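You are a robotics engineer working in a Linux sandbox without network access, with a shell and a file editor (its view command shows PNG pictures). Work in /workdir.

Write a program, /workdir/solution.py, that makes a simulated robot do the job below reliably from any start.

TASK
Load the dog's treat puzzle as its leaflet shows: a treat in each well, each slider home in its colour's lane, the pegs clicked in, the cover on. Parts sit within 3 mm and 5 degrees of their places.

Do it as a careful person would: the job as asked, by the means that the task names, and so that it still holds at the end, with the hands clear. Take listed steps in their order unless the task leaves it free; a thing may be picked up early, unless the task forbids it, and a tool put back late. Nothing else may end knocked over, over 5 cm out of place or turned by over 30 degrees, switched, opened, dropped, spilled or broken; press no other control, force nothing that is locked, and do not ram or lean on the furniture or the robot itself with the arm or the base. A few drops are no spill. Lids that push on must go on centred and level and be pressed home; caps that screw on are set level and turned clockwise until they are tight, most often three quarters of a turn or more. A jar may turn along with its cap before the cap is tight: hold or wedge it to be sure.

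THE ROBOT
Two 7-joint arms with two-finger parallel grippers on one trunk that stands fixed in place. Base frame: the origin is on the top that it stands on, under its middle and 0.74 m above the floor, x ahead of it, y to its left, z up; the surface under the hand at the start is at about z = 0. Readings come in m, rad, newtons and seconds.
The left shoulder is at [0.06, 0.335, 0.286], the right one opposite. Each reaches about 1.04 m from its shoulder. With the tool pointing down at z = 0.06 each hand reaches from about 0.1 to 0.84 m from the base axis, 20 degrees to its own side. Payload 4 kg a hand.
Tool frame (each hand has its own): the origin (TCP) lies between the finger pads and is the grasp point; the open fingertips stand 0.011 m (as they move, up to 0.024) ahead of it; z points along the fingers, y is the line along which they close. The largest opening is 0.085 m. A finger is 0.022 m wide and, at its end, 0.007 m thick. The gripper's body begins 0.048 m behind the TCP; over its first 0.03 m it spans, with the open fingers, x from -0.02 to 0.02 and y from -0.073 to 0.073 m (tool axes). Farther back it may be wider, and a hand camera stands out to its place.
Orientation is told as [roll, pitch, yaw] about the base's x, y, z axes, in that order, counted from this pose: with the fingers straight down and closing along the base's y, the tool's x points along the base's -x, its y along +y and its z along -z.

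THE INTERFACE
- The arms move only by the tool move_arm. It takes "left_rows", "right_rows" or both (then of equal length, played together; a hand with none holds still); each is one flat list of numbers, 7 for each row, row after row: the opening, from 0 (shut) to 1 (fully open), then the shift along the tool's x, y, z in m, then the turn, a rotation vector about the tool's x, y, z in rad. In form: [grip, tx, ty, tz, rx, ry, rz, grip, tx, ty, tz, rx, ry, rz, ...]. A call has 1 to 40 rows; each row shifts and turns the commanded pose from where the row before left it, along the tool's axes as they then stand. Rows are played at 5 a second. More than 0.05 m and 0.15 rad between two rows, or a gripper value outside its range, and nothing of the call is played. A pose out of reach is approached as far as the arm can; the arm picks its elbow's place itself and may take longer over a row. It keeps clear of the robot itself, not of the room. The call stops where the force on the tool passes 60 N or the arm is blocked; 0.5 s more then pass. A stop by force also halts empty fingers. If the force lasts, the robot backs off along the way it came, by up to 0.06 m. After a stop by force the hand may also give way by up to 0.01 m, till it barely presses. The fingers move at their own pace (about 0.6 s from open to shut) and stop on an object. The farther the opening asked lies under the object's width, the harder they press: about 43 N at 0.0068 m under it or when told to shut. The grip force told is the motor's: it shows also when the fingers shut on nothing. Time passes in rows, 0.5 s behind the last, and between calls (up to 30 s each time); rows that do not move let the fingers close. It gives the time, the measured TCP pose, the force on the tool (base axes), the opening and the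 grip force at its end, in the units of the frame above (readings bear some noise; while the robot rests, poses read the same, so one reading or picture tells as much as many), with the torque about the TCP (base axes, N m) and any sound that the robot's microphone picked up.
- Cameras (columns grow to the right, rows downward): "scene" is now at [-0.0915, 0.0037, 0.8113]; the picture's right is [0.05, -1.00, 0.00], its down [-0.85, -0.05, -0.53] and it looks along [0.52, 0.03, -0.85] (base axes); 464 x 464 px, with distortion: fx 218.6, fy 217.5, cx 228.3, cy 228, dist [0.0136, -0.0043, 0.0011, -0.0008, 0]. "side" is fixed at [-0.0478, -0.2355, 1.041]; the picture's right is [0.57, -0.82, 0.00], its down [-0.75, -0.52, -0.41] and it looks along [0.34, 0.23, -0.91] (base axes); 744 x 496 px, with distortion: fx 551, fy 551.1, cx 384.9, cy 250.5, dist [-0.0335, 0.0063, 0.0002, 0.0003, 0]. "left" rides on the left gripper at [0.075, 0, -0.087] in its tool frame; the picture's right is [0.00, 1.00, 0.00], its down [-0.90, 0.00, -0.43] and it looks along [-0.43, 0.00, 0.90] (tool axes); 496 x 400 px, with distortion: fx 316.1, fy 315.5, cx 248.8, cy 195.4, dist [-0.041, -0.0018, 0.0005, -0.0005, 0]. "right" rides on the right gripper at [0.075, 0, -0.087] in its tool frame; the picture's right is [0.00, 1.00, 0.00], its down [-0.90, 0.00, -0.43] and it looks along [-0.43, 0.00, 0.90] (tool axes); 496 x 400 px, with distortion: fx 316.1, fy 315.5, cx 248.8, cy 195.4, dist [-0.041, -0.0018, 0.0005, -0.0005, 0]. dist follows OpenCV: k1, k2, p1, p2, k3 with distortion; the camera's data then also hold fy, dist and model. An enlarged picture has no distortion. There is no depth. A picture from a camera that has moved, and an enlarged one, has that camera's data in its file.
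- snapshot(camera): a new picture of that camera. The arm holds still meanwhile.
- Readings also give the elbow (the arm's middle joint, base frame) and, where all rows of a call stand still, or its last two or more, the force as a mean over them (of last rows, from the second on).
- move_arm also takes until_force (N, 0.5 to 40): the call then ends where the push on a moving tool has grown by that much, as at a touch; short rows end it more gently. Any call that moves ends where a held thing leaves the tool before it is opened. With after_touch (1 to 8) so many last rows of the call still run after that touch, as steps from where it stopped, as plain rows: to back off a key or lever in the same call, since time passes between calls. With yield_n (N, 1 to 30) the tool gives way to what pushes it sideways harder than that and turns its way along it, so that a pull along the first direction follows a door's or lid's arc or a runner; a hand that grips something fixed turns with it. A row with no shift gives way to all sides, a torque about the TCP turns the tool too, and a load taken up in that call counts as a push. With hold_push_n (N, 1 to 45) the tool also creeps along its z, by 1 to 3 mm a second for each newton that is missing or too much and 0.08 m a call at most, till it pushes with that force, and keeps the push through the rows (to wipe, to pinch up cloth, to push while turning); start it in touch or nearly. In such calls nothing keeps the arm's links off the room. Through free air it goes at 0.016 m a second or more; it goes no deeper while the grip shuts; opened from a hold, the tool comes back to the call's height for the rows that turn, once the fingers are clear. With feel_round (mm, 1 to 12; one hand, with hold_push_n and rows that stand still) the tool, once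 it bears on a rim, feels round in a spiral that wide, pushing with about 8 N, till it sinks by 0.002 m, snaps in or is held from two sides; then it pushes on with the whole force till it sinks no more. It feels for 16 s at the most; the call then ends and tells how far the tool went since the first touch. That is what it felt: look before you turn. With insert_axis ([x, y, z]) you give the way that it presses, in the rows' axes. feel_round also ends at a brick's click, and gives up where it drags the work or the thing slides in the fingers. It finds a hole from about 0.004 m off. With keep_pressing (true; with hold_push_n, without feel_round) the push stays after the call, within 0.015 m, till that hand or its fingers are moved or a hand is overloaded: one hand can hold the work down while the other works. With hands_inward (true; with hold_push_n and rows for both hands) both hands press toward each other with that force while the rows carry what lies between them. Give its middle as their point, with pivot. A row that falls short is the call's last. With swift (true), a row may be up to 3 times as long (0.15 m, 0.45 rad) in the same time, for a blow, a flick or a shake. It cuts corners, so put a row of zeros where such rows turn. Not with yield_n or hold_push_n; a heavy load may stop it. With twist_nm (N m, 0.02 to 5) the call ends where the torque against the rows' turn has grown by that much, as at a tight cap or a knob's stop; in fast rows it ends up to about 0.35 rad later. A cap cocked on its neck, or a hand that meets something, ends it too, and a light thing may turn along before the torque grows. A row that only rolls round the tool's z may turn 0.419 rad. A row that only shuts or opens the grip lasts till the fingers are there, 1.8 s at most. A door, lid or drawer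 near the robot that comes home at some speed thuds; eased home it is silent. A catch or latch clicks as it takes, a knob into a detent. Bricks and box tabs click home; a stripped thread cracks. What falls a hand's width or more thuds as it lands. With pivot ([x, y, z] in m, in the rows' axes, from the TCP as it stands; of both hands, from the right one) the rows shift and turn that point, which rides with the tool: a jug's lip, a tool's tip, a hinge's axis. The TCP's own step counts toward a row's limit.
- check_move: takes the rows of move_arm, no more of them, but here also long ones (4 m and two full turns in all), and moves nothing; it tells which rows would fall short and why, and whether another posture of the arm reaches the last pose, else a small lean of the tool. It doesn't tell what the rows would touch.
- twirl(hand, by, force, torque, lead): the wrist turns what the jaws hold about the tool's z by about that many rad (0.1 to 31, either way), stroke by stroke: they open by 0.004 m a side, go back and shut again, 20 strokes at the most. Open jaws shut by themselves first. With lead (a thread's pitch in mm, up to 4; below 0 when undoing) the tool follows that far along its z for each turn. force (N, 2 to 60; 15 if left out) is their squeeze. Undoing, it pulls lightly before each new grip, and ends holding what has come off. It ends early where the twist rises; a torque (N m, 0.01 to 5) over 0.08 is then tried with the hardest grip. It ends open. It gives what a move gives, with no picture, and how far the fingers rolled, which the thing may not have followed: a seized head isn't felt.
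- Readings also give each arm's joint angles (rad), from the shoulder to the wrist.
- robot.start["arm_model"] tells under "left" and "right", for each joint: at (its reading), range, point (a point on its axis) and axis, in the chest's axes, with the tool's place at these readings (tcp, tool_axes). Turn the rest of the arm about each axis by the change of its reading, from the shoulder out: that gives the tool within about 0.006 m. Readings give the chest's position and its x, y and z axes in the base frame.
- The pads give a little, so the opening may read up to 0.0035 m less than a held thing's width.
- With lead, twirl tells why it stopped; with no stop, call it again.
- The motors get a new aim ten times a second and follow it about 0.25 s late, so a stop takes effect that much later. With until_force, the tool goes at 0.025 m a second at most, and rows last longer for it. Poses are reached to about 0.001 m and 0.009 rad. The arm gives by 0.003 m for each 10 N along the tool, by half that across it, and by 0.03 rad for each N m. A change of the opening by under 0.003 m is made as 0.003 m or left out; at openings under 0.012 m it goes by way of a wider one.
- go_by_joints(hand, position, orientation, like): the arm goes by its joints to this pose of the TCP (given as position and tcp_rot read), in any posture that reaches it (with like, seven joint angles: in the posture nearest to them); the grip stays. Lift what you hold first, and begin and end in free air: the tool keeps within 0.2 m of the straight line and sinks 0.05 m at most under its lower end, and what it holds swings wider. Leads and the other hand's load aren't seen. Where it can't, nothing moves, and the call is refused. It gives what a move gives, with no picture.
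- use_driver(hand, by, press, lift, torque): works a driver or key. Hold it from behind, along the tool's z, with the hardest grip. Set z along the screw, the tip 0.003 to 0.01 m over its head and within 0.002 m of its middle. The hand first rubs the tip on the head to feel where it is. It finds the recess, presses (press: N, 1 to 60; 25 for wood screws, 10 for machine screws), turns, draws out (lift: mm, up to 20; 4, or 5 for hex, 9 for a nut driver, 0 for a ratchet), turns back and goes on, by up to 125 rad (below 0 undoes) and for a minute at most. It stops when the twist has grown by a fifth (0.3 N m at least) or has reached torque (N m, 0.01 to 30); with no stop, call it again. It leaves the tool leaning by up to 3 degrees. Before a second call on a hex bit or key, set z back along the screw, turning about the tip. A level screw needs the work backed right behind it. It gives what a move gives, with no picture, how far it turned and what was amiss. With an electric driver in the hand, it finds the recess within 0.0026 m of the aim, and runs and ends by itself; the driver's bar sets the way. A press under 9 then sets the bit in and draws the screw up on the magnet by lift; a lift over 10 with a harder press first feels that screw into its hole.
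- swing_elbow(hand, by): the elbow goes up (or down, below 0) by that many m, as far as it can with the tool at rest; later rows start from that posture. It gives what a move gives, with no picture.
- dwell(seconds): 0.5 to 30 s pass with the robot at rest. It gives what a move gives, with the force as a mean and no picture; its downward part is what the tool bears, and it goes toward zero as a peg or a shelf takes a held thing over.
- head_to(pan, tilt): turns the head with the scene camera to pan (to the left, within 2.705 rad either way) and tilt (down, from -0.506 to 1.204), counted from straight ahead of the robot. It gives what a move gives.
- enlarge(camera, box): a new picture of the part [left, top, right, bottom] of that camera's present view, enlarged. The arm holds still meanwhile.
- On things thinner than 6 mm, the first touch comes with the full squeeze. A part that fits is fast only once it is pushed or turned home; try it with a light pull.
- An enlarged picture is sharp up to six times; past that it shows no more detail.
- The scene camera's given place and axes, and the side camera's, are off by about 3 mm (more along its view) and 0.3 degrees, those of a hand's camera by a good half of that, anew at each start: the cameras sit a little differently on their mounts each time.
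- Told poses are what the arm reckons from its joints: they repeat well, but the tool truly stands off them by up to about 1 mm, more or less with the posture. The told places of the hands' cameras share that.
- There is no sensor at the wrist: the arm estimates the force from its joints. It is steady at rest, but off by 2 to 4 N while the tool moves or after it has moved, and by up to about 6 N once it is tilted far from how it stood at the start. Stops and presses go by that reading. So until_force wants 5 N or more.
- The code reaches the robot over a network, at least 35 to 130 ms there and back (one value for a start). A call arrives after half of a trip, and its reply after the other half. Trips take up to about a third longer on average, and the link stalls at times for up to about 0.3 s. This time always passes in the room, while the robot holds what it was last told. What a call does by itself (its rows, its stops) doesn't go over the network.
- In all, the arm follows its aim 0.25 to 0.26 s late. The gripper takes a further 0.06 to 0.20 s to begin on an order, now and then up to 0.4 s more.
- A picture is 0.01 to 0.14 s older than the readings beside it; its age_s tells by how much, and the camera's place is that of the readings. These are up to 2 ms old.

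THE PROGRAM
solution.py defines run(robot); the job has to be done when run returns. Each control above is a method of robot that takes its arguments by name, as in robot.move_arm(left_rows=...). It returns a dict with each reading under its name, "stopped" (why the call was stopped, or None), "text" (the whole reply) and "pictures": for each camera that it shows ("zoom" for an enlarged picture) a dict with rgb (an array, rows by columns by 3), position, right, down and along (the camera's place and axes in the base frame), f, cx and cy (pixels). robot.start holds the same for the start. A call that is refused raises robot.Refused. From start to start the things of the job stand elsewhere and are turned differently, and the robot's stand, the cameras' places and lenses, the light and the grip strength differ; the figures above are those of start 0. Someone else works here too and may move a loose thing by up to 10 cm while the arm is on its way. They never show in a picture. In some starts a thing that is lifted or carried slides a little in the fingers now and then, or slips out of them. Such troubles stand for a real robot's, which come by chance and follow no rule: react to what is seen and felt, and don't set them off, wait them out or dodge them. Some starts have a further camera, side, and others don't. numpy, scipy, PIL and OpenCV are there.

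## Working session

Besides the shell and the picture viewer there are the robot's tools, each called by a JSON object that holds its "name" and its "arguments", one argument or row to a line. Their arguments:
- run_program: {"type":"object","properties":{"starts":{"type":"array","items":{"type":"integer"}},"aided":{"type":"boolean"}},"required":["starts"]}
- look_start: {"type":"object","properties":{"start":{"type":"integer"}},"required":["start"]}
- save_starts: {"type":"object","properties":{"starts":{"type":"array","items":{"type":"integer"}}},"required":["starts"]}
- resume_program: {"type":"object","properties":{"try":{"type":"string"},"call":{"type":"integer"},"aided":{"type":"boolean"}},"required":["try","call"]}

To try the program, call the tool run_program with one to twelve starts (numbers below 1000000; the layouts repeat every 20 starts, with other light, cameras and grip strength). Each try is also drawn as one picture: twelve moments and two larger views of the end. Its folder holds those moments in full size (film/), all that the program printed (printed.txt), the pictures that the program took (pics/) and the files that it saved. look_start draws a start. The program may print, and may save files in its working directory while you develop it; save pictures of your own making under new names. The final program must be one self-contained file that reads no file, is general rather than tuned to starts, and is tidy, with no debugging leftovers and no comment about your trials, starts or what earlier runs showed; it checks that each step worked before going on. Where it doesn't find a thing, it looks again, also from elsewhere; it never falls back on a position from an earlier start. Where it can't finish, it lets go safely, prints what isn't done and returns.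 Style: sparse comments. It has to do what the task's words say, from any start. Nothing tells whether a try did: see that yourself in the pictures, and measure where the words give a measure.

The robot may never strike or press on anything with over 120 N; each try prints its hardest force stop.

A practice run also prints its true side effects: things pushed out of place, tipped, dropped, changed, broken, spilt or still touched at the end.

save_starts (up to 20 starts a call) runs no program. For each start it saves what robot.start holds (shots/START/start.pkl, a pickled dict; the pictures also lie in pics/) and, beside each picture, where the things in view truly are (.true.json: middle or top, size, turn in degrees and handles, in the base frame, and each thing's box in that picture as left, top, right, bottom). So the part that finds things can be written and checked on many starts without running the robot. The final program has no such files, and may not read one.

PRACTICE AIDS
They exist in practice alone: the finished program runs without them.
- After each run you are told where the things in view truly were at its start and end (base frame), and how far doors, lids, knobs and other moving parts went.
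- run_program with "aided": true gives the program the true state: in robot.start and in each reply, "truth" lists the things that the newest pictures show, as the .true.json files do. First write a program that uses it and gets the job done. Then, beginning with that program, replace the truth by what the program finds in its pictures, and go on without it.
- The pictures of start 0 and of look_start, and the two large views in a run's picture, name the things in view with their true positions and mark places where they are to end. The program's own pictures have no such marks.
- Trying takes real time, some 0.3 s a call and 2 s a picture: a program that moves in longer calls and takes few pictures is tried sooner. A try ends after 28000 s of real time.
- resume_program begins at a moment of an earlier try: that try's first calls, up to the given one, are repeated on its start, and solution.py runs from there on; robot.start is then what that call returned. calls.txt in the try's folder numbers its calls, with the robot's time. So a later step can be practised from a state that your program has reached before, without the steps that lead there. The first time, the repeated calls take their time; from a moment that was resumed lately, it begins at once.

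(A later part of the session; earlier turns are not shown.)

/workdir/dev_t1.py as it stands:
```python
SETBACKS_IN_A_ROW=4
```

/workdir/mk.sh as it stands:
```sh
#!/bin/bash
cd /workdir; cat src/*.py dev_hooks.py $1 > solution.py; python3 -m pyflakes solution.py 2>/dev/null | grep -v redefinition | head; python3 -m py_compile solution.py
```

```bash
cd /workdir && cat src/f_scene.py src/g_plan.py
```

```text
# ---------------------------------------------------------------- the table top

CELL, CORNER = 2., np.array([-200., -860.])
FLOOR_PLAN = np.dstack([*(np.mgrid[:480, :800] * CELL + CORNER[:, None, None]), np.zeros((480, 800))])
BOARD_TOP, STAND_TOP, TALL = 10., 24., 900.
POSTS = [(0, 0, 52), (60, 330, 52), (60, -330, 52)]


def cells(points):
    index = np.rint((points[..., :2] - CORNER) / CELL).astype(int)
    return index[..., 0].clip(0, FLOOR_PLAN.shape[0] - 1), index[..., 1].clip(0, FLOOR_PLAN.shape[1] - 1)


def plan_in(pose):
    return np.moveaxis(apply(inv(pose), FLOOR_PLAN)[..., :2], -1, 0)


def rectangle(pose, half_x, half_y):
    x, y = plan_in(pose)
    return (np.abs(x) < half_x) & (np.abs(y) < half_y)


def overhead(view, image, height, missing):
    """The image as laid on a level plane at that height."""
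    points = FLOOR_PLAN + [0, 0, height]
    pixels = view.project(points)
    return np.where(view.sees(pixels) & (view.scale(points) > 0), view.sample(image, pixels), missing)


def mosaic(views, feature, height):
    layers = np.array([overhead(view, feature(view).astype(np.float32), height, np.nan) for view in views])
    distance = np.array([norm(FLOOR_PLAN - origin(view.pose), axis=-1) for view in views]) + 1e4 * np.isnan(layers)
    return np.nan_to_num(np.take_along_axis(layers, distance.argmin(0)[None], 0)[0])


def greenness(view):
    return np.minimum(hue_near(view, 122, 66), (view.saturation - 0.06) / 0.05)


class Part:
    """A part on the table; place is set while it is on the last stretch to that place."""

    def __init__(self, kind, pose):
        self.kind, self.pose, self.place = kind, pose, None

    def pieces(self):
        return [apply(self.pose, piece) for piece in self.kind.pieces]


class Scene:
    """Heights of everything on the table, and the loose parts."""

    def __init__(self):
        self.puzzle, self.boards, self.stands, self.leaflets = None, [], [], []
        self.wall = 440.
        self.loose, self.filled = [], []
        self.draw_fixtures()

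    def read_fixtures(self, views):
        self.read_boards(views)
        self.read_leaflets(views)
        x, y = plan_in(np.eye(4))
        wood = mosaic(views, lambda view: view.warmth > 0.45, 0)[(x[:, 0] > 200) & (x[:, 0] < 420)].mean(0) > 0.5
        self.wall = y[0][wood].max(initial=self.wall)
        self.draw_fixtures()

    def draw_fixtures(self):
        x, y = plan_in(np.eye(4))
        height = np.zeros_like(x) if self.leaflets else np.where(x > 440, 270., 80.)
        for board in self.boards:
            height[rectangle(board, 110, 120)] = BOARD_TOP
        for stand in self.stands:
            height[rectangle(stand, 75, 15)] = STAND_TOP
        for leaflet in self.leaflets:
            depth, across = plan_in(leaflet)
            height = np.maximum(height, np.where((depth > 0) & (np.abs(across) < 215), np.minimum(2 * depth + 4, 270), 0))
        for post_x, post_y, radius in POSTS:
            height[np.hypot(x - post_x, y - post_y) < radius] = TALL if post_y == 0 else 340
        height[(y > self.wall) | (x > max((leaflet[0, 3] for leaflet in self.leaflets), default=470) + 185)] = TALL
        self.fixtures = height

    def read_boards(self, views):
        green = mosaic(views, lambda view: greenness(view) > 0, BOARD_TOP)
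        solid = cv2.morphologyEx((green > 0.5).astype(np.uint8), cv2.MORPH_OPEN, disc(2))
        count, labels = cv2.connectedComponents(cv2.dilate(solid, disc(4)))
        self.boards, self.stands = [], []
        for label in range(1, count):
            centre, size, angle = cv2.minAreaRect(FLOOR_PLAN[(labels == label) & (solid > 0), :2].astype(np.float32))
            if 180 < min(size) and max(size) < 280:
                self.boards.append(shift(*centre) @ turn('z', angle + 90 * (size[0] > size[1])))
                for quarter in range(0, 360, 90):
                    stand = self.boards[-1] @ turn('z', quarter) @ shift(y=60)
                    if green[rectangle(stand, 70, 9)].mean() < 0.15:
                        self.stands.append(stand)

    def read_leaflets(self, views):
        """Their feet are the two long edges where wood gives way to paper."""
        paper = mosaic(views, lambda view: np.clip((0.5 - view.saturation) / 0.15, 0, 1) * (greenness(view) < 0), 0)
        edges = []
        for angle in np.arange(-12, 12.1, 0.75):
            turned = paper[cells(apply(turn('z', angle), FLOOR_PLAN))].astype(np.float32)
            step = cv2.blur(np.roll(turned, -2, 0) - np.roll(turned, 2, 0), (int(420 / CELL), 3))
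            step[(FLOOR_PLAN[..., 0] < 330) | (FLOOR_PLAN[..., 0] > 620)] = 0
            edges += [(step[row, column], turn('z', angle) @ shift(*FLOOR_PLAN[row, column]))
                      for column, row in enumerate(step.argmax(0)) if step[row, column] > 0.25]
        self.leaflets = []
        for _, pose in sorted(edges, key=lambda edge: -edge[0]):
            if len(self.leaflets) < 2 and all(abs(pose[1, 3] - other[1, 3]) > 400 for other in self.leaflets):
                self.leaflets.append(pose)

    def ground_at(self, points):
        if self.puzzle is None:
            return self.fixtures[cells(points)]
        return np.maximum(self.fixtures[cells(points)], puzzle_height(*np.moveaxis(apply(inv(self.puzzle), points)[..., :2], -1, 0)))

    def in_puzzle(self, point):
        return apply(inv(self.puzzle), point[None])[0]

    def on_puzzle(self, part):
        return np.all(np.abs(self.in_puzzle(origin(part.pose))[:2]) < [130, 87.5])

    def others(self, without=None):
        seated = [Part(place.kind, self.puzzle @ shift(*place.home)) for place in self.filled]
        return seated + [part for part in self.loose if part is not without]

    def heights(self, without=None):
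        height = self.ground_at(FLOOR_PLAN)
        for part in self.others(without):
            for piece in part.pieces():
                mask = np.zeros(height.shape, np.uint8)
                cv2.fillConvexPoly(mask, cv2.convexHull(np.c_[cells(piece)[::-1]].astype(np.int32)), 1)
                height = np.maximum(height, mask * piece[:, 2].max())
        return height

    def gaps(self, kind, pose):
        """How far the part's lowest point is over the ground: at least and at most, given the map's edges."""
        points = apply(pose, kind.points)
        ground = self.ground_at(points[:, None] + ring(3, 0, 6))
        return (points[:, 2] - ground.max(1)).min(), (points[:, 2] - ground.min(1)).min(), np.ptp(ground) > 0

    def doubt(self, kind, pose):
        """Against a pose that floats, sinks in, or leans with nothing to lean on."""
        least, most, on_step = self.gaps(kind, pose)
        resting = min(abs(tilt(pose) - angle) for angle in (0, 90, 180)) < 4
        return min(0.2, 0.02 * max(0, least - 2, -most - 2)) + (0 if resting else 0.05 if on_step else 0.15)

    def settle(self, kind, pose):
        """Sets a pose that is nearly at rest exactly so, and spins a round part so that its y is level."""
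        axis = pose[:3, 2] * (-1 if kind is TREAT and pose[2, 2] < 0 else 1)
        lean, swing = np.degrees([np.arccos(np.clip(axis[2], -1, 1)), np.arctan2(axis[1], axis[0])])
        rest = min((0, 90, 180), key=lambda angle: abs(angle - lean))
        resting = abs(rest - lean) < 4
        if kind not in SLIDERS:
            pose = shift(*origin(pose)) @ turn('z', swing) @ turn('y', rest if resting else lean)
        elif lean < 4:
            pose = shift(*origin(pose)) @ turn('z', np.degrees(np.arctan2(pose[1, 0], pose[0, 0])))
        least, most, _ = self.gaps(kind, pose)
        drop = np.clip(0, least, most)
        return shift(z=-drop) @ pose if abs(drop) < 4 else pose

    def mask(self, view, puzzle=False):
        """Hides the leaflets and the robot's posts, which look like pegs, and if asked the puzzle's top."""
        if puzzle:
            view.hide(apply(self.puzzle, grid((-130, 130), (-87.5, 87.5), (PUZZLE_TOP,))))
        for leaflet in self.leaflets:
            view.hide(apply(leaflet, np.r_[grid((-1.5, 190), (-215, 215), (0,)), grid((100,), (-215, 215), (200,))]))
        for x, y, radius in POSTS:
            view.hide(lathe((radius, 0), (radius, min(250, view.pose[2, 3] - 80))) + [x, y, 0])
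        return view

    def sightings(self, views, kind, on_puzzle):
        """Places that look like that kind, the likeliest first."""
        x, y = plan_in(np.eye(4))
        allowed = (self.fixtures < 20) & (x > -30) & (y < self.wall - 20) & (y > self.wall - 1170)
        allowed &= rectangle(self.puzzle, 130, 87.5) if on_puzzle else ~rectangle(self.puzzle, 134, 92)
        height, found = (LANE_FLOOR if on_puzzle else 7) + {TREAT: 9, PEG: 11, COVER: 22}.get(kind, 7), []
        for view in views:
            standing = spots(overhead(view, tint(view, kind), height, -2), 1 / CELL, kind) * allowed
            standing = np.minimum(standing, 1.5) + 0.05 * standing
            for _ in range(6):
                peak = np.unravel_index(standing.argmax(), standing.shape)
                if standing[peak] < 0.25:
                    break
                point = FLOOR_PLAN[peak] + [0, 0, height]
                found.append((standing[peak] - norm((point - origin(view.pose))[:2]) / view.pose[2, 3], point))
                standing[np.hypot(x - point[0], y - point[1]) < 1.6 * kind.radius] = 0
        return [point for _, point in sorted(found, key=lambda entry: -entry[0])]

    def missing(self, kind):
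        return sum(place.kind is kind for place in PLACES) - sum(part.kind is kind for part in self.others())

    def vacant(self, kind, point):
        """Whether no known part is there, other than a treat in a well under something else."""
        return all(norm((point - origin(part.pose))[:2]) > 0.6 * part.kind.radius + 4
                   or part.kind is TREAT and kind is not TREAT and point[2] > LANE_FLOOR for part in self.others())

    def candidates(self, views, kind, on_puzzle):
        """Rough poses of what may be the missing parts of that kind, the likeliest first."""
        missing, tried, found = self.missing(kind), [], []
        for point in self.sightings(views, kind, on_puzzle):
            if sum(quality > 0.75 for _, quality in found) >= missing or len(tried) > missing + 10:
                break
            if self.vacant(kind, point) and all(norm(point - other) > 1.3 * kind.radius for other in tried):
                tried.append(point)
                showing = [view for view in views if view.sees(view.project(ring(kind.spot, 0, 8) + point)).mean() > 0.6]
                try:
                    found.append(find_pose(kind, sorted(showing, key=lambda view: -view.scale(point))[:3], point, self.doubt, effort=0))
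                except Retry:
                    found.append((shift(*point), 0))
        return [pose for pose, _ in sorted(found, key=lambda fit: -fit[1])][:missing + 3]


# ---------------------------------------------------------------- keeping clear

FINGER_POINTS = np.r_[grid((-11, -4, 4, 11), (0, 7), (0,)), grid((-11, 0, 11), (0, 12), (-7, -15, -24, -33)),
                      grid((-15, 0, 15), (10, 30), (-46,))]
BODY_POINTS = np.r_[grid((-20, 20), range(-40, 41, 20), (-48,)), grid((-20, 20), (-70, -55, 55, 70), (-65, -90)),
                    grid((-52, -35), (-25, 0, 25), (-80, -100, -122)), grid((64, 81, 98), (-14, 14), (-82, -99, -116)),
                    grid((50, 80), (-46, 0, 46), (-135, -170)), ring(38, -100, 10),
                    np.vstack([ring(48, z, 10) for z in (-150, -200, -255, -310)])]
JOINT_POINTS = 54 * np.r_[ring(1, 0, 8), ring(0.7, -0.7, 6), [[0, 0, -1]]]


def finger_points(width):
    one = FINGER_POINTS + origin(shift(0, width / 2, fingertip(width)))[..., None, :]
    return np.concatenate([one, one * [1, -1, 1]], -2)


def park_pose(arm, scene):
    return shift(330, scene.wall - 105 if arm.side > 0 else -470, 330) @ turn('z', 90 * arm.side) @ DOWN


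def way_out(poses):
    """The direction nearest to up that keeps a part between the pads."""
    closing = poses[..., :3, 1]
    way = UP - closing * closing[..., 2:]
    return way / (norm(way, axis=-1, keepdims=True) + 1e-9)


class Space:
    """What an arm may not touch: the scene, grown by margins, and the other arm."""

    def __init__(self, scene, arms, without=None):
        self.bare = scene.heights(without).astype(np.float32)
        self.tight, self.roomy, self.wide = (cv2.dilate(self.bare, disc(margin / CELL)) for margin in (2, 6, 10))
        self.wall, self.parks = scene.wall, {arm: park_pose(arm, scene) for arm in arms}

    @staticmethod
    def gap(heights, points):
        return (points[..., 2] - heights[cells(points)]).min(-1)

    def body_gap(self, arm, joints, poses):
        elbow, wrist, _ = arm.forward(joints)
        links = [joint[:, None] + JOINT_POINTS for joint in (elbow, (elbow + wrist) / 2, wrist)]
        points = np.concatenate([apply(poses, BODY_POINTS)] + links, 1)
        other = next(origin(pose) for key, pose in self.parks.items() if key is not arm)
        crowded = (arm.side * (points[..., 1] - other[1]) < 125) & (points[..., 2] > other[2] - 50)
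        walled = (elbow[:, 1] > self.wall - 95) | (wrist[:, 1] > self.wall - 78)
        return np.where(crowded.any(-1) | walled, -1, self.gap(self.wide, points))

    def finger_cost(self, poses, width, room):
        """The cost of being near things, for fingers that come in with so much room and close to that width."""
        points = np.concatenate([apply(poses, finger_points(width + extra)) for extra in {0, room}], 1)
        points = np.concatenate([points + step * way_out(poses)[:, None] for step in (0, 12)], 1)
        return np.select([self.gap(heights, points) >= 1.2 for heights in (self.roomy, self.tight, self.bare)], [0, 2, 7], np.inf)

    def arm_cost(self, arm, poses, costs, back=35):
        """Adds the cost of holding each tool pose and of leaving it by that much; also gives the joints."""
        total, joints = np.full(len(poses), np.inf), np.zeros((len(poses), 7))
        ok = np.flatnonzero(np.isfinite(costs))
        away = frame(origin=back * way_out(poses[ok])) @ poses[ok]
        q = arm.inverse(poses[ok])
        backed = arm.inverse(away, q)
        reached = np.abs(q - backed).max(1) < 40
        ok, q, away, backed = ok[reached], q[reached], away[reached], backed[reached]
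        body = np.minimum(self.body_gap(arm, q, poses[ok]), self.body_gap(arm, backed, away))
        strain = np.clip(np.abs(q[:, 3:]) - [134, 120, 95, 125], 0, None).sum(1) / 15
        total[ok], joints[ok] = np.where(body >= 4, costs[ok] + strain + np.clip(20 - body, 0, None) / 10, np.inf), q
        return total, joints

    def rate(self, arm, poses, width, room=0, back=35):
        return self.arm_cost(arm, poses, self.finger_cost(poses, width, room), back)

    def clearance(self, arm, joints, load):
        poses = arm.forward(joints)[2]
        tips = apply(poses, np.r_[finger_points(arm.width), load])
        return np.minimum(self.body_gap(arm, joints, poses), self.gap(self.roomy, tips)), origin(poses)

    def passable(self, arm, start, end, load):
        steps = int(np.abs(end - start).max() / 1.5) + 3
        gaps, path = self.clearance(arm, np.linspace(start, end, steps), load)
        away = np.min([norm(path - path[k], axis=1) for k in (0, -1)], 0)
        direct = norm(path - np.linspace(path[0], path[-1], steps), axis=1).max() < 170
        direct &= path[:, 2].min() > min(path[0, 2], path[-1, 2]) - 40
        return direct and (gaps >= np.minimum(min(gaps[0], gaps[-1], 4) - 3 + 0.15 * away, 15)).all()

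    def route(self, arm, goal, load, random, spread):
        """Joint waypoints to the goal, if any: the shortest free path through raised and scattered stops."""
        start = arm.joints * [1, 1, 0, 1, 1, 1, 1]
        scatter = random.uniform(-1, 1, (150, 7)) * [15, 15, 0, 20, 15, 20, 15] - [0, 10, 0, 0, 0, 0, 0]
        stops = [start + (goal - start) * random.random((150, 7)) + spread * scatter]
        for joints in (start, goal):
            pose = arm.forward(joints)[2]
            stops.append(arm.inverse(shift(z=np.array([30, 70, 130, 200])) @ pose, joints))
            stops.append(arm.inverse(pose @ shift(z=np.array([-50, -110])), joints))
        stops = np.vstack(stops)
        stops = stops[((stops > JOINT_LOW) & (stops < JOINT_HIGH) & (np.abs(stops[:, 5:6]) > 8)).all(1)]
        nodes = np.vstack([arm.joints, goal, stops[self.clearance(arm, stops, load)[0] > 15]])
        lengths, free = 15 + norm(nodes[:, None] - nodes, axis=-1), set()
        for _ in range(800):
            onward, path = dijkstra(lengths, indices=1, return_predecessors=True)[1], [0]
            while path[-1] not in (1, -9999):
                path.append(onward[path[-1]])
            if path[-1] != 1:
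                break
            for leg in zip(path, path[1:]):
                if leg not in free and not self.passable(arm, *nodes[list(leg)], load):
                    lengths[leg] = lengths[leg[::-1]] = np.inf
                    break
                free.add(leg)
            else:
                return list(nodes[path[1:]])
        return []


# ---------------------------------------------------------------- choosing grasps

SPINS = turn('z', np.arange(0, 360, 15))
RELEASE = 7.


class Grip:
    """A way to hold a part: the tool's pose in its frame, and whether it can be put into the puzzle so."""

    def __init__(self, tips, width, cost, final=False, slants=(0,)):
        self.tool, self.width, self.cost, self.final = tips @ shift(z=-fingertip(width)), width, cost, final
        self.slants = np.array(slants)


def grips(kind):
    """Lean is about the closing axis; side shifts the pads across the part; sink is how low the tips' corner goes."""
    def corner(lean):
        return 11 * abs(np.sin(np.radians(lean)))

    def across(lean, height, side=0, depth=0):
        return shift(z=height) @ turn('y', lean) @ DOWN @ shift(side, 0, depth)

    def from_side(lean, height, sink):
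        return across(lean, height, depth=(sink - corner(lean - 90)) / corner(lean) * 11)

    def lengthwise(width, sinks, cost):
        return [Grip(turn('x', 90) @ turn('z', flip) @ DOWN @ shift(side, 0, sink), width, cost + abs(side) / 4)
                for flip, side, sink in grid((0, 180), (0, 5, -5), sinks)]

    if kind is PEG:
        found = [Grip(across(lean, 4), 22, abs(abs(lean) - 42) / 10 + 2 * (lean > 0), True) for lean in (-36, -42, -48, 36, 42, 48)]
        found += [Grip(across(lean, 5), 22, 0.5, True) for lean in (0, 18, -18)]
        found += [Grip(from_side(sign * lean, height, sink), 22, abs(lean - 90) / 20 + abs(height - 8) / 3 + (8.5 - sink) / 1.5)
                  for sign, lean, height, sink in grid((1, -1), (42, 54, 66, 78, 90, 102, 114, 126, 138), (0, 8, 16), (8.5, 5.5, 2.5))
                  if sink > 5 or abs(lean - 90) < 15]
        return found + lengthwise(48, (8, 4), 4)
    if kind is TREAT:
        found = [Grip(across(lean, max(sink, corner(lean) - 6.5), side), 26, abs(lean) / 7 + (sink + 2.5) / 1.5 + abs(side) / 2,
                      abs(lean) <= 24 and not side, (0, 8, -8, 15, -15) if abs(lean) <= 24 else (0,))
                 for lean, sink, side in grid(range(-48, 49, 12), (-2.5, 0.5, 2.7), (0, 4, -4))]
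        found += [Grip(from_side(sign * lean, 0, sink), 26, 4 + (9 - sink) / 2)
                  for sign, lean, sink in grid((1, -1), range(54, 127, 12), (9, 5, 2.4))]
        return found + lengthwise(16, (6, 1), 6)
    spins = range(0, 360, 15) if kind in SLIDERS else (90,)
    return [Grip(turn('z', spin) @ across(lean, (10.5 if kind is COVER else -0.5) + 0.8 * corner(lean)), 2 * kind.grip_radius,
                 abs(lean) / 7 + 3 * abs(np.cos(np.radians(spin))), abs(lean) <= 24)
            for spin, lean in grid(spins, range(-48, 49, 12))]


GRIPS = {kind: grips(kind) for kind in (TREAT, PEG, COVER, *SLIDERS)}
Grasp = collections.namedtuple('Grasp', 'cost arm grip tool opening joints')


def find_grasps(space, kind, pose, finals=False, scatter=np.zeros):
    """The best way for each arm to take the part with each grip, cheapest first."""
    grips = [grip for grip in GRIPS[kind] if grip.final or not finals]
    ends = turn('y', [0, 180] if kind is TREAT and tilt(pose) > 55 else [0])
    spins = (ends[:, None] @ (SPINS[:1] if kind in SLIDERS else SPINS)).reshape(-1, 1, 4, 4)
    tools = [(spins @ turn('x', grip.slants) @ grip.tool).reshape(-1, 4, 4) for grip in grips]
    index = np.repeat(np.arange(len(grips)), list(map(len, tools)))
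    costs = np.concatenate([np.tile(grip.cost + np.abs(grip.slants) / 4, len(spins)) for grip in grips])
    tools = np.concatenate(tools)
    poses = pose @ tools
    keep = (np.abs(poses[:, 2, 1]) < 0.55) & (poses[:, 2, 2] < -0.5)
    tools, poses, index, costs = tools[keep], poses[keep], index[keep], costs[keep]
    widths, rooms = np.array([grip.width for grip in grips])[index], (18, 8)
    table = np.array([space.finger_cost(poses, widths, room) + 2 * k for k, room in enumerate(rooms)])
    costs = costs + table.min(0) + 3 * np.abs(poses[:, 2, 1]) + scatter(len(costs))
    found = {}
    for arm in space.parks:
        total, joints = space.arm_cost(arm, poses, costs)
        for k in np.argsort(total)[:np.isfinite(total).sum()]:
            if (arm, index[k]) not in found:
                found[arm, index[k]] = Grasp(total[k], arm, grips[index[k]], tools[k], widths[k] + rooms[table[:, k].argmin()], joints[k])
    return sorted(found.values(), key=lambda grasp: grasp.cost)


def best_carry(space, grasps, goals, limit=np.inf):
    """The cheapest grasp with a goal; goals gives poses and prices for a part's pose in the tool's frame."""
    best = limit, None, None
    for grasp in grasps[:30]:
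        poses, prices = goals(inv(grasp.grip.tool))
        if len(poses) and grasp.cost + prices.min() < best[0]:
            costs, joints = space.rate(grasp.arm, poses @ grasp.grip.tool, grasp.grip.width, RELEASE)
            costs += grasp.cost + prices + np.abs(joints - grasp.joints).max(1) / 150
            if costs.min() < best[0]:
                best = costs.min(), grasp, poses[costs.argmin()]
    return best


def entries(place, puzzle):
    """The poses at which a part may be let go of over its place, and their prices."""
    lifts, prices = {TREAT: ((15, 20, 26.5, 29.5), (0, 0.3, 3, 4)), PEG: ((6, 8), (0, 1))}.get(place.kind, ((0,), (0,)))
    x, y, z = place.home
    y, spins = (DOT_Y - 4, SPINS[::12]) if place.kind in SLIDERS else (y, SPINS)
    return (puzzle @ shift(x, y, z + np.array(lifts))[:, None] @ spins).reshape(-1, 4, 4), np.repeat(prices, len(spins))


def set_downs(kind, held):
    """The poses over the origin at which a part so held may be let go of, and their prices."""
    poses = frame((SPINS[::2, None] @ turn('y', np.arange(-54, 55, 6)) @ DOWN @ held)[..., :3, :3].reshape(-1, 3, 3))
    lean, on_side = tilt(poses), np.abs(tilt(poses) - 90)
    if kind is PEG:
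        prices = np.where(on_side < 10, on_side / 3, np.inf)
    elif kind is TREAT:
        prices = np.select([on_side > 47, on_side < 4], [(90 - on_side) / 10, 9], np.inf)
    else:
        prices = np.where(lean < 25, lean / 5, np.inf)
    poses, prices = poses[np.isfinite(prices)], prices[np.isfinite(prices)]
    return shift(z=0.7 - apply(poses, kind.points)[..., 2].min(-1)) @ poses, prices


def free_spots(scene, part):
    """Level places with room around them, the handiest first."""
    height, radius = scene.heights(part).astype(np.float32), part.kind.radius
    level = cv2.dilate(height, disc((radius + 6) / CELL)) == cv2.erode(height, disc((radius + 6) / CELL))
    roomy = cv2.dilate(height, disc((radius + 24) / CELL)) <= np.minimum(height + 10, BOARD_TOP)
    x, y = plan_in(np.eye(4))
    good = (level & roomy & (x > 140) & (x < 460) & (y > scene.wall - 1100))[::8, ::8]
    points = (FLOOR_PLAN + height[..., None] * UP)[::8, ::8][good]
    spots = []
    for point in points[np.argsort(norm(points - origin(part.pose), axis=1) + norm(points - origin(scene.puzzle), axis=1))]:
        if all(norm(point - other) > 35 for other in spots):
            spots.append(point)
    return spots[:20]


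def plan_stage(scene, space, part, grasps, entry, limit):
    """A carry to a free spot from which the part is easy to put in."""
    kind, best = part.kind, (limit, None, None)
    rests = SPINS[::2] @ turn('y', 90) if kind is PEG else SPINS[:1]
    rests = shift(z=-apply(rests[0], kind.points)[:, 2].min()) @ rests

    def goals(held):
        poses, prices = set_downs(kind, held)
        return shift(*spot) @ poses, prices + onward[(poses[:, :3, 2] @ rests[:, :3, 2].T).argmax(1)]

    for spot in free_spots(scene, part):
        onward = np.array([best_carry(space, find_grasps(space, kind, shift(*spot) @ rest, True), lambda _: entry)[0] for rest in rests])
        best = min(best, best_carry(space, grasps, goals, best[0]), key=lambda carry: carry[0])
        if best[0] < grasps[0].cost + 5:
            break
    return best
```

```bash
cd /workdir && cat src/h_work.py src/i_job.py dev_hooks.py
```

```text
# ---------------------------------------------------------------- moving and looking

NOTHING = np.zeros((0, 3))


class Hold:
    """A part in a hand, with its pose in the tool's frame: as it was gripped and as it was last seen."""

    def __init__(self, arm, part, pose):
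        self.arm, self.part, self.kind, self.width = arm, part, part.kind, arm.width
        self.gripped = self.pose = pose

    def place(self):
        return self.arm.pose @ self.pose


class Bench:
    def __init__(self, robot):
        self.robot, self.scene = robot, Scene()
        self.arms = self.left, self.right = Arm(robot, 'left'), Arm(robot, 'right')
        self.hold, self.setbacks, self.random = None, 0, np.random.default_rng(0)

    def scatter(self, count):
        """Added to costs, so that a choice which failed is not made again and again."""
        return min(self.setbacks, 3) * self.random.random(count)

    def space(self, without=None):
        return Space(self.scene, self.arms, without)

    def holds(self, arm):
        return self.hold is not None and self.hold.arm is arm

    def check_hold(self):
        hold = self.hold
        if hold and hold.arm.width < hold.width - 3:
            self.hold = None
            raise Retry(f'the {hold.kind.name} slipped out')

    def travel(self, arm, pose, joints=None):
        self.park(self.right if arm is self.left else self.left)
        self.go(arm, pose, joints)

    def go(self, arm, pose, joints=None):
        goal = arm.inverse(pose, joints)
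        if np.isnan(goal).any():
            raise Retry(f'the {arm.name} arm does not reach there')
        load = apply(self.hold.pose, self.hold.kind.points[::4]) if self.holds(arm) else NOTHING
        space = self.space()
        stops = next(filter(None, (space.route(arm, goal, load, self.random, spread) for spread in (1, 1.5, 2, 3) * 4)), None)
        if not stops:
            raise Retry(f'the {arm.name} arm has no free way')
        for stop in stops:
            arm.swing(stop)
            self.check_hold()

    def park(self, arm):
        pose = park_pose(arm, self.scene)
        if norm(origin(pose - arm.pose)) > 10:
            self.go(arm, pose)

    def use(self, arm, opening):
        if arm.opening != opening and not self.holds(arm):
            arm.grip(opening)

    def wake(self):
        for arm in self.arms:
            arm.line(shift(-20, 0, max(0, 350 - arm.pose[2, 3])) @ arm.pose)
        for arm in sorted(self.arms, key=lambda arm: -abs(arm.pose[1, 3])):
            joints = arm.inverse(shift(340, 280 * arm.side, 350) @ turn('z', 180) @ DOWN)
            joints[6] = np.clip(arm.joints[6], -140, 140)
            arm.swing(joints)

    def survey(self, x=330):
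        """Takes pictures of the whole table, and finds the puzzle and the fixtures in them."""
        taken = []
        for arm, stops in ((self.right, (-405, -155)), (self.left, (345, 95, -125))):
            self.use(arm, FULL_OPENING)
            for y in stops:
                self.travel(arm, shift(x, y, 330) @ turn('z', 90 * arm.side) @ DOWN)
                taken.append((arm, arm.look()))
        views = [view for _, view in taken]
        self.scene.puzzle = find_puzzle(views, self.scene.puzzle)
        self.scene.read_fixtures(views)
        for arm in self.arms:
            if not arm.calibrated:
                self.calibrate(arm)
        for arm, view in taken:
            view.pose = view.told @ arm.mount
        self.scene.read_fixtures(views)
        note('survey', origin(self.scene.puzzle), views=views, pose=self.scene.puzzle)
        return [self.scene.mask(view) for view in views]

    def calibrate(self, arm):
        """Finds how the hand's camera really sits, from the puzzle seen all round."""
        self.use(arm, FULL_OPENING)
        x, y, _ = origin(self.scene.puzzle)
        views = []
        for roll, height in list(zip((-135, -45, 45, 135), (200, 140, 200, 140)))[::1 if arm.joints[6] < 0 else -1]:
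            for z in (height, 260):
                joints = arm.inverse(shift(min(x, 350), y, z) @ turn('z', 180) @ DOWN)
                if np.isfinite(joints).all():
                    joints[6] = roll
                    self.travel(arm, arm.forward(joints)[2], joints)
                    views.append(arm.look())
                    break
        pose, mount, quality = fit_puzzle(views, find_puzzle(views), (6, 6, 0.1, 0, 0, 3), np.array([2, 2, 3, .2, .2, .2]))
        note('calibrate', arm.name, origin(pose), origin(mount), quality)
        if quality < 0.5:
            raise Retry('the puzzle is not seen well')
        arm.mount, arm.calibrated, self.scene.puzzle = mount, True, pose

    def refit_puzzle(self, arm):
        """Measures the puzzle's pose from where the hand is."""
        view = arm.look()
        for part in self.scene.others():
            for piece in part.pieces() if part.kind is not TREAT else []:
                view.hide(piece)
        if self.hold:
            for piece in self.hold.kind.pieces:
                view.hide(apply(self.hold.place(), 1.05 * piece))
        pose, _, quality = max((fit_puzzle([view], self.scene.puzzle @ shift(*step), (4, 4, 0.3, 0, 0, 2), reaches=(4, 3, 2, 1.2, 0.8))
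                                for step in np.r_[np.zeros((1, 3)), ring(3, 0, 4)]), key=lambda fit: fit[2])
        note('puzzle', origin(inv(self.scene.puzzle) @ pose), quality, views=[view], pose=pose)
        if quality < 0.4:
            raise Retry('the puzzle is not where it was')
        self.scene.puzzle = shift(z=-pose[2, 3]) @ pose

    def vantages(self, arm, point, without, count, on_puzzle):
        """Tool poses that show the point from different sides and, if asked, much of the puzzle."""
        space = self.space(without)
        x, y, z, yaw = grid(range(-180, 181, 30), range(-180, 181, 30), (150, 210), range(0, 360, 45)).T
        poses = shift(point[0] + x, point[1] + y, z) @ turn('z', yaw) @ DOWN
        pixels = arm.camera.project(apply(inv(poses), point[None])[:, 0])
        sight = origin(poses @ arm.camera.pose) - point
        slant = np.degrees(np.arctan2(norm(sight[:, :2], axis=1), sight[:, 2]))
        keep = (np.abs(pixels - [248, 150]) < [160, 75]).all(1) & (slant > 10) & (slant < 38) & (poses[:, 0, 3] > 100)
        poses, sight, slant = poses[keep], sight[keep], slant[keep]
        costs, joints = space.rate(arm, poses, FULL_OPENING, back=0)
        line = point + sight[:, None] / sight[:, None, 2:] * np.arange(4, 120, 4)[:, None]
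        costs += np.abs(slant - 30) / 8 + 3 * (space.gap(space.wide, line) < 0) + poses[:, 2, 3] / 100
        if on_puzzle:
            pixels = arm.camera.project(apply(inv(poses) @ self.scene.puzzle, EDGE_POINTS[::5]))
            costs += 15 * np.clip(0.6 - (np.abs(pixels - [248, 130]) < [240, 125]).all(-1).mean(-1), 0, None)
        ways, chosen, last = sight / norm(sight, axis=1, keepdims=True), [], arm.joints
        for _ in range(count):
            total = costs + np.abs(joints - last).max(1) / 60
            for other in chosen:
                total += 12 * np.clip(0.8 - norm(ways - ways[other], axis=1), 0, None)
            if np.isfinite(total).any():
                chosen.append(total.argmin())
                last = joints[chosen[-1]]
        return poses[chosen]

    def close_views(self, part, on_puzzle):
        """Enlarged pictures of a part; on the puzzle, each is first aligned with the puzzle."""
        point, views = origin(part.pose), []
        arm = self.left if point[1] > self.scene.wall - 600 else self.right
        self.use(arm, FULL_OPENING)
        for pose in self.vantages(arm, point, part, 2 if part.place else 3, on_puzzle):
            self.travel(arm, pose)
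            views.append(self.scene.mask(arm.look(point, part.kind.radius + 30), not on_puzzle))
            if on_puzzle:
                self.refit_puzzle(arm)
                views[-1].puzzle = self.scene.puzzle
        for view in views if on_puzzle else []:
            view.pose, view.puzzle = self.scene.puzzle @ inv(view.puzzle) @ view.pose, self.scene.puzzle
        return views

    def inspect(self, part):
        """Measures a part's pose from close by, and whether it is on the last stretch to a place."""
        scene, kind = self.scene, part.kind
        near, on_puzzle = scene.in_puzzle(origin(part.pose)), scene.on_puzzle(part)
        views = self.close_views(part, on_puzzle)
        part.place = None
        for place in PLACES:
            if place.kind is kind and place not in scene.filled and norm((place.nearest(near) - near)[:2]) < 12:
                pose, quality = fit_in_place(place, views, scene.puzzle, near)
                note('inplace', place.name, scene.in_puzzle(origin(pose)) - place.home, tilt(pose), quality, views=views, kind=kind, pose=pose)
                if quality > 0.55:
                    part.pose, part.place = pose, place
                    return
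                if kind is TREAT:
                    raise Retry('the well is empty')
        pose, quality = find_pose(kind, views, origin(part.pose), scene.doubt)
        note('inspect', kind.name, origin(pose), tilt(pose), quality, views=views, kind=kind, pose=pose)
        if quality < (0.62 if on_puzzle else 0.5):
            raise Retry(f'the {kind.name} is not seen well')
        part.pose = scene.settle(kind, pose)

    def take_stock(self):
        """Finds every part that is not yet in its place."""
        scene, kinds = self.scene, (RED, BLUE, COVER, YELLOW, PEG, TREAT)
        scene.loose = []
        for x in (330, 260, 385):
            views = self.survey(x)
            for on_puzzle, kind in itertools.product((False, True), kinds):
                for pose in scene.candidates(views, kind, on_puzzle) if scene.missing(kind) else []:
                    if scene.missing(kind) and scene.vacant(kind, origin(pose)):
                        part = Part(kind, pose)
                        with contextlib.suppress(Retry):
                            self.inspect(part)
                            scene.loose += [part] * scene.vacant(kind, origin(part.pose))
            if not any(map(scene.missing, kinds)):
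                return


# ---------------------------------------------------------------- the job

SETBACKS_IN_A_ROW = 8
AIMS = [(0, 0), (0, 0), (1, 0), (-1, 0), (2, 0), (-2, 0), (0, 1), (0, -1), (1, 1), (-1, -1), (1, -1), (-1, 1), (3, 0), (-3, 0)]


class Job(Bench):
    def pick(self, part, grasp):
        kind, (_, arm, grip, tool, opening, joints) = part.kind, grasp
        self.use(arm, opening)
        target = part.pose @ tool
        self.travel(arm, shift(*35 * way_out(target)) @ target, joints)
        view = self.scene.mask(arm.look(origin(part.pose), kind.radius + 20))
        pose, quality = refit_part(kind, [view], part.pose, (3, 3, 0.3, 0, 0, 4), reaches=(5, 3, 2, 1))
        note('pregrasp', arm.name, tilt(target @ DOWN), origin(pose - part.pose), quality, views=[view], kind=kind, pose=pose)
        if quality < 0.5 or norm(origin(pose - part.pose)) > 6:
            raise Retry(f'the {kind.name} is not where it was')
        target = pose @ tool
        arm.line(shift(*18 * way_out(target)) @ target)
        if arm.line(target, 25, until_force=12)['stopped'] and norm(origin(arm.pose - target)) > 2:
            raise Retry(f'the hand met something beside the {kind.name}')
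        arm.reach(target, 20, 1)
        arm.grip(0)
        note('gripped', arm.width, 0, arm.force, origin(arm.pose - target))
        if abs(arm.width + 1 - grip.width) > 3:
            arm.grip(opening)
            raise Retry(f'the {kind.name} is not gripped well')
        self.hold = Hold(arm, part, shift(*origin(inv(arm.pose) @ target) * [1, 0, 1]) @ inv(grip.tool))
        self.scene.loose.remove(part)
        arm.line(shift(z=12) @ arm.pose, 30)
        arm.line(shift(z=25) @ arm.pose)
        self.measure_hold()

    def measure_hold(self):
        self.check_hold()
        hold, kind = self.hold, self.hold.kind
        view = hold.arm.look(origin(hold.place()), kind.radius + 12)
        pose, quality = fit_held(kind, view, hold.arm.pose, hold.gripped)
        note('hold', origin(pose - hold.gripped), np.degrees(Rotation.from_matrix((pose @ inv(hold.gripped))[:3, :3]).as_rotvec()), quality, views=[view], kind=kind, pose=hold.arm.pose @ pose)
        if quality < 0.35:
            raise Retry(f'the {kind.name} is not seen well in the hand')
        hold.pose = pose

    def tool_for(self, goal):
        """The tool pose that brings the held part to the goal."""
        return goal @ inv(self.hold.pose)

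    def choose(self, goals, prices):
        """The best of the goals for the held part."""
        arm = self.hold.arm
        costs, joints = self.space().rate(arm, self.tool_for(goals), self.hold.width + 1, RELEASE)
        costs += prices + np.abs(joints - arm.joints).max(1) / 150 + self.scatter(len(goals))
        if np.isinf(costs).all():
            raise Retry(f'the {self.hold.kind.name} cannot be set down there as it is held')
        return goals[costs.argmin()]

    def release(self):
        hold, self.hold = self.hold, None
        hold.part.pose = hold.place()
        self.scene.loose.append(hold.part)
        hold.arm.grip(hold.width + 1 + RELEASE)
        hold.arm.line(shift(*35 * way_out(hold.arm.pose)) @ hold.arm.pose, 50)

    def put_down(self, goal):
        arm = self.hold.arm
        self.travel(arm, shift(z=30) @ self.tool_for(goal))
        arm.line(shift(z=12) @ self.tool_for(goal))
        arm.line(self.tool_for(goal), 15, until_force=8)
        self.check_hold()
        self.release()

    def put_aside(self):
        poses, prices = set_downs(self.hold.kind, self.hold.pose)
        spots = np.reshape(free_spots(self.scene, self.hold.part), (-1, 1, 3))
        self.put_down(self.choose((frame(origin=spots) @ poses).reshape(-1, 4, 4), (np.arange(len(spots))[:, None] / 5 + prices).ravel()))

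    def grasps(self, part):
        return find_grasps(self.space(part), part.kind, part.pose, scatter=self.scatter)

    def fetch(self, part, place):
        """Picks the part up so that it can go to the place, by way of a free spot if need be."""
        for attempt in range(4):
            space, grasps, entry = self.space(part), self.grasps(part), entries(place, self.scene.puzzle)
            cost, direct, _ = best_carry(space, [grasp for grasp in grasps if grasp.grip.final], lambda _: entry)
            staged = None
            if grasps and cost > grasps[0].cost + 4 and (attempt == 0 or direct is None):
                _, staged, stage = plan_stage(self.scene, space, part, grasps, entry, cost - 1)
            note('plan', place.name, grasps[0].cost if grasps else np.inf, cost, bool(staged))
            if staged:
                self.pick(part, staged)
                self.put_down(stage)
                self.inspect(part)
            elif direct:
                return self.pick(part, direct)
            elif not self.make_room(part):
                break
        raise Retry(f'no way to take the {part.kind.name} is found')

    def make_room(self, part):
        """Moves a close neighbour to a free spot."""
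        for other in sorted(self.scene.loose, key=lambda other: norm(origin(other.pose - part.pose)))[1:]:
            if norm(origin(other.pose - part.pose)) < 90 and self.grasps(other):
                self.pick(other, self.grasps(other)[0])
                self.put_aside()
                self.inspect(other)
                self.inspect(part)
                return True
        return False

    def aim(self, entry):
        """The tool pose that brings the held part to the entry, by fresh pictures of both."""
        self.measure_hold()
        self.refit_puzzle(self.hold.arm)
        return self.tool_for(self.scene.puzzle @ entry)

    def put_in(self, place):
        """Lowers the held part into the puzzle, aiming a little aside if it meets a rim, and lets go of it."""
        arm, part = self.hold.arm, self.hold.part
        entry = inv(self.scene.puzzle) @ self.choose(*entries(place, self.scene.puzzle))
        clear = shift(z=max(PUZZLE_TOP + 3 - apply(entry, part.kind.points)[:, 2].min(), 3))
        self.travel(arm, shift(z=22) @ clear @ self.tool_for(self.scene.puzzle @ entry))
        target = self.aim(entry)
        for along, across in AIMS:
            arm.reach(clear @ target, 40, 2)
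            if part.kind in SLIDERS:
                target = self.aim(entry @ shift(0.8 * across) @ turn('z', along))
            else:
                closing = arm.pose[:3, 1]
                target = shift(*1.5 * along * np.cross(closing, UP) + 0.8 * across * closing) @ self.aim(entry)
            arm.reach(clear @ target, 20)
            arm.line(target, 10, until_force={TREAT: 7, PEG: 9}.get(part.kind, 13))
            note('down', bool(LAST[0]['stopped']), origin(arm.pose - target), arm.force, along, across)
            self.check_hold()
            if arm.pose[2, 3] < target[2, 3] + 4:
                self.release()
                part.pose, part.place = self.scene.puzzle @ shift(*place.nearest(origin(entry))), place
                return
        raise Retry(f'the {part.kind.name} does not go in')

    def reach_to_poke(self, part, start, end, spins):
        """Brings shut fingertips to start, in a posture that also serves for end (both in the puzzle's frame)."""
        def tools(point):
            return self.scene.puzzle @ shift(*point) @ spins @ DOWN @ shift(z=-fingertip(0))

        space, best = self.space(part), (np.inf,)
        for arm in self.arms:
            (costs, joints), (onward, _) = (space.rate(arm, tools(point), 0) for point in (start, end))
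            costs += onward + np.abs(joints - arm.joints).max(1) / 60 + 3 * (arm.pose[2, 3] > 250)
            if costs.min() < best[0]:
                best = costs.min(), arm, costs.argmin()
        if len(best) == 1:
            raise Retry(f'no hand reaches the {part.kind.name}')
        _, arm, k = best
        self.use(arm, 0)
        self.travel(arm, shift(z=35) @ tools(start)[k])
        self.refit_puzzle(arm)
        if arm.line(tools(start)[k], 25, until_force=10)['stopped'] and part.kind in SLIDERS:
            raise Retry(f'the hand met something at the {part.kind.name}')
        return arm, tools(end)[k]

    def slide_home(self, part):
        behind, at = [0, -20, 0.5], self.scene.in_puzzle(origin(part.pose))
        arm, end = self.reach_to_poke(part, part.place.nearest(at) + behind - 5 * ALONG, part.place.home + behind + 2 * ALONG,
                                      turn('z', np.array([90, -90])))
        arm.line(end, 25, until_force=25)
        note('slid', LAST[0]['stopped'], origin(inv(end) @ arm.pose), arm.force @ self.scene.puzzle[:3, :3])
        arm.line(shift(*-5 * self.scene.puzzle[:3, 1]) @ arm.pose, 25)
        arm.line(shift(z=35) @ arm.pose)

    def press_home(self, part):
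        """Presses harder each time, and lets up in between so that a cocked peg rights itself. True once it snaps."""
        top = self.scene.in_puzzle(origin(part.pose))[2] + part.kind.top
        x, y, z = part.place.home
        arm, end = self.reach_to_poke(part, (x, y, top + 4), (x, y, z + part.kind.top), SPINS[::2])
        snaps = arm.snaps
        # Under load the hand strays away from its shoulder, so it presses a little towards it.
        way = (arm.shoulder - origin(end)) * [1, 1, 0] / 2800 - UP
        for force in (15, 22, 22, 30, 37, 44):
            arm.line(shift(z=-2) @ end, 10, until_force=8)
            note('touch', bool(LAST[0]['stopped']), origin(arm.pose - end), arm.force, heard(LAST[0]))
            arm.play(np.zeros((10, 6)), hold_push_n=force, insert_axis=(way @ arm.pose[:3, :3] / norm(way)).tolist())
            note('pressed', force, LAST[0]['stopped'], origin(arm.pose - end), arm.force, heard(LAST[0]))
            proud = arm.pose[2, 3] - end[2, 3]
            arm.line(shift(z=proud + 5) @ end, 20)
            if arm.snaps > snaps or part.kind is COVER and proud < 1.5 or proud > 9:
                break
        arm.line(shift(z=40) @ arm.pose)
        return arm.snaps > snaps

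    def centre(self, part):
        """Feels for the treat's top, and drags it to the middle of its well or off its rim. True if it lies flat."""
        off = (self.scene.in_puzzle(origin(part.pose)) - part.place.home) * [1, 1, 0]
        top = part.place.home + part.kind.top * UP
        arm, end = self.reach_to_poke(part, top + off / 2 + 14 * UP, top + off / 2, SPINS[::2])
        arm.line(shift(z=-2) @ end, 10, until_force=7)
        note('ontreat', bool(LAST[0]['stopped']), origin(arm.pose - end), arm.force)
        if arm.pose[2, 3] > end[2, 3] + 2.5:
            off += self.random.choice(ring(3, 0))
        if norm(off) > 1.5:
            step = -off @ (inv(arm.pose) @ self.scene.puzzle)[:3, :3].T / 4000
            arm.play([np.zeros(6)] * 3 + [(*step, 0, 0, 0)] * 4, hold_push_n=7)
            note('dragged', LAST[0]['stopped'], origin(arm.pose - end), arm.force)
        flat = arm.pose[2, 3] < end[2, 3] + 2.5
        arm.line(shift(z=40) @ arm.pose)
        return flat

    def fill(self, place):
        scene = self.scene
        parts = [part for part in scene.loose if part.kind is place.kind and part.place in (place, None)]
        if not parts:
            raise Retry(f'no {place.kind.name} is found')
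        part = next((part for part in parts if part.place), None)
        if part is None:
            parts = list(filter(scene.on_puzzle, parts)) or parts
            part = min(parts, key=lambda part: min((grasp.cost for grasp in self.grasps(part)), default=np.inf))
            self.fetch(part, place)
            self.put_in(place)
            self.inspect(part)
        if not self.seat(part, place):
            raise Retry(f'the {place.kind.name} does not sit right')
        scene.loose.remove(part)
        scene.filled.append(place)
        self.setbacks = 0

    def seat(self, part, place):
        """Brings a part home over its last stretch, and tells whether it is seen or heard to be there."""
        flat = True
        for within in {TREAT: (1.9, 1.9, 3), PEG: (1.5, 1.5, 1.5)}.get(part.kind, (1.9, 1.9, 2.5)):
            if part.place is not place:
                return False
            if part.kind is TREAT:
                flat = self.centre(part)
            elif part.kind in SLIDERS:
                self.slide_home(part)
            elif self.press_home(part):
                return True
            part.pose = self.scene.puzzle @ shift(*place.home)
            self.inspect(part)
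            off = norm(self.scene.in_puzzle(origin(part.pose)) - place.home)
            if part.place is place and flat and off < within and tilt(part.pose) < 5:
                return True
        return False

    def back_off(self):
        for arm in self.arms:
            if arm.pose[2, 3] < 110:
                arm.line(shift(z=45) @ arm.pose, 40)
        with contextlib.suppress(Retry):
            self.check_hold()

    def complete(self):
        """Fills the places in the leaflet's order; after a setback it takes stock anew."""
        with contextlib.suppress(Retry):
            self.wake()
        while self.setbacks < SETBACKS_IN_A_ROW:
            try:
                if self.hold:
                    self.survey()
                    self.put_aside()
                self.take_stock()
                for place in PLACES:
                    if place not in self.scene.filled:
                        self.fill(place)
                return
            except Exception as setback:
                print(f'Setback: {setback}')
                note('SETBACK', setback, '' if isinstance(setback, Retry) else 'CRASH ' + traceback.format_exc())
                self.setbacks += 1
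                self.back_off()

    def leave(self):
        if self.hold:
            with contextlib.suppress(Retry, self.robot.Refused):
                self.put_aside()
        if self.hold:
            arm = self.hold.arm
            arm.line(shift(z=-arm.pose[2, 3]) @ arm.pose, 25, until_force=8)
            self.release()
        for arm in sorted(self.arms, key=lambda arm: -arm.pose[2, 3]):
            with contextlib.suppress(Retry, self.robot.Refused):
                self.park(arm)


def run(robot):
    job = Job(robot)
    job.complete()
    job.leave()
    undone = [place.name for place in PLACES if place not in job.scene.filled]
    print('Not done: ' + ', '.join(undone) if undone else 'The puzzle is loaded.')


import pickle, time, traceback, re
LAST=[None]; LOG=[]; BENCH=[]; CALLS=[0,0.]; TRUTH=[None]
np.set_printoptions(suppress=True,linewidth=200,precision=2)
_View_init=View.__init__
def _init(self,picture,mount=np.eye(4),tool=None,width=0.):
    _View_init(self,picture,mount,tool,width); p=dict(picture); p['rgb']=np.asarray(p['rgb'],np.uint8); self.raw=(p,mount,tool,width)
View.__init__=_init
def heard(reply): return ' '.join(re.findall(r'[^.\n]*(?:click|thud|sound|heard|crack|snap)[^.\n]*',reply['text']))
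def state():
    sc=BENCH[0].scene; h=BENCH[0].hold
    return dict(puzzle=sc.puzzle,boards=sc.boards,stands=sc.stands,leaflets=sc.leaflets,wall=sc.wall,filled=[PLACES.index(p) for p in sc.filled],
        loose=[(p.kind.name,p.pose,p.place and PLACES.index(p.place)) for p in sc.loose],
        arms=[dict(mount=a.mount,calibrated=a.calibrated,opening=a.opening,joints=a.joints,pose=a.pose,width=a.width) for a in BENCH[0].arms],hold=h and (h.arm.name,h.kind.name,h.pose,h.width))
def note(tag,*a,views=(),kind=None,pose=None):
    line=tag+' '+' '.join(f'{x:.2f}' if isinstance(x,float) else str(x) for x in a)
    open('notes.txt','a').write(f'{CALLS[0]} {CALLS[1]:.0f} {line}\n')
    if tag!='reach':
        LOG.append(dict(tag=tag,line=line,call=CALLS[0],raw=[v.raw for v in views],clear=[np.packbits(v.clear) for v in views],vp=[(v.pose,v.puzzle) for v in views],kind=kind and kind.name,pose=pose,state=state(),truth=TRUTH[0] if views else None))
class Spy:
    def __init__(self,robot): self.robot=robot; self.start=robot.start; self.Refused=robot.Refused
    def __getattr__(self,name):
        def call(**k):
            r=getattr(self.robot,name)(**k)
            if name=='go_by_joints':
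                a=getattr(BENCH[0],k['hand']); open('swings.txt','a').write(f"{CALLS[0]+1} {r['clock']-CALLS[1]:.2f} {np.abs(np.degrees(k['like'])-a.joints).max():.1f} {np.abs(np.degrees(k['like'])-np.degrees(r[a.name+'_joint angles'])).max():.1f} {a.joints} {np.degrees(k['like'])}\n")
            LAST[0]=r; CALLS[0]+=1; CALLS[1]=r.get('clock',CALLS[1]); TRUTH[0]=r.get('truth',TRUTH[0])
            if heard(r) or r.get('stopped'): open('notes.txt','a').write(f'{CALLS[0]} {CALLS[1]:.0f} EVENT {name} {r.get("stopped")} {heard(r)}\n')
            return r
        return call
_Job_init=Job.__init__
def _jinit(self,robot): _Job_init(self,robot); BENCH.append(self)
Job.__init__=_jinit
_run=run
def run(robot):
    try: _run(Spy(robot))
    except Exception: note('CRASH',traceback.format_exc()); print(traceback.format_exc())
    pickle.dump(LOG,open('log.pkl','wb'))
```

```bash
cd /workdir && echo "SETBACKS_IN_A_ROW=8" > dev_t1.py && ./mk.sh dev_t1.py && wc solution.py && cp -r src src_ctx5
```

```text
 1691 10176 86396 solution.py
```

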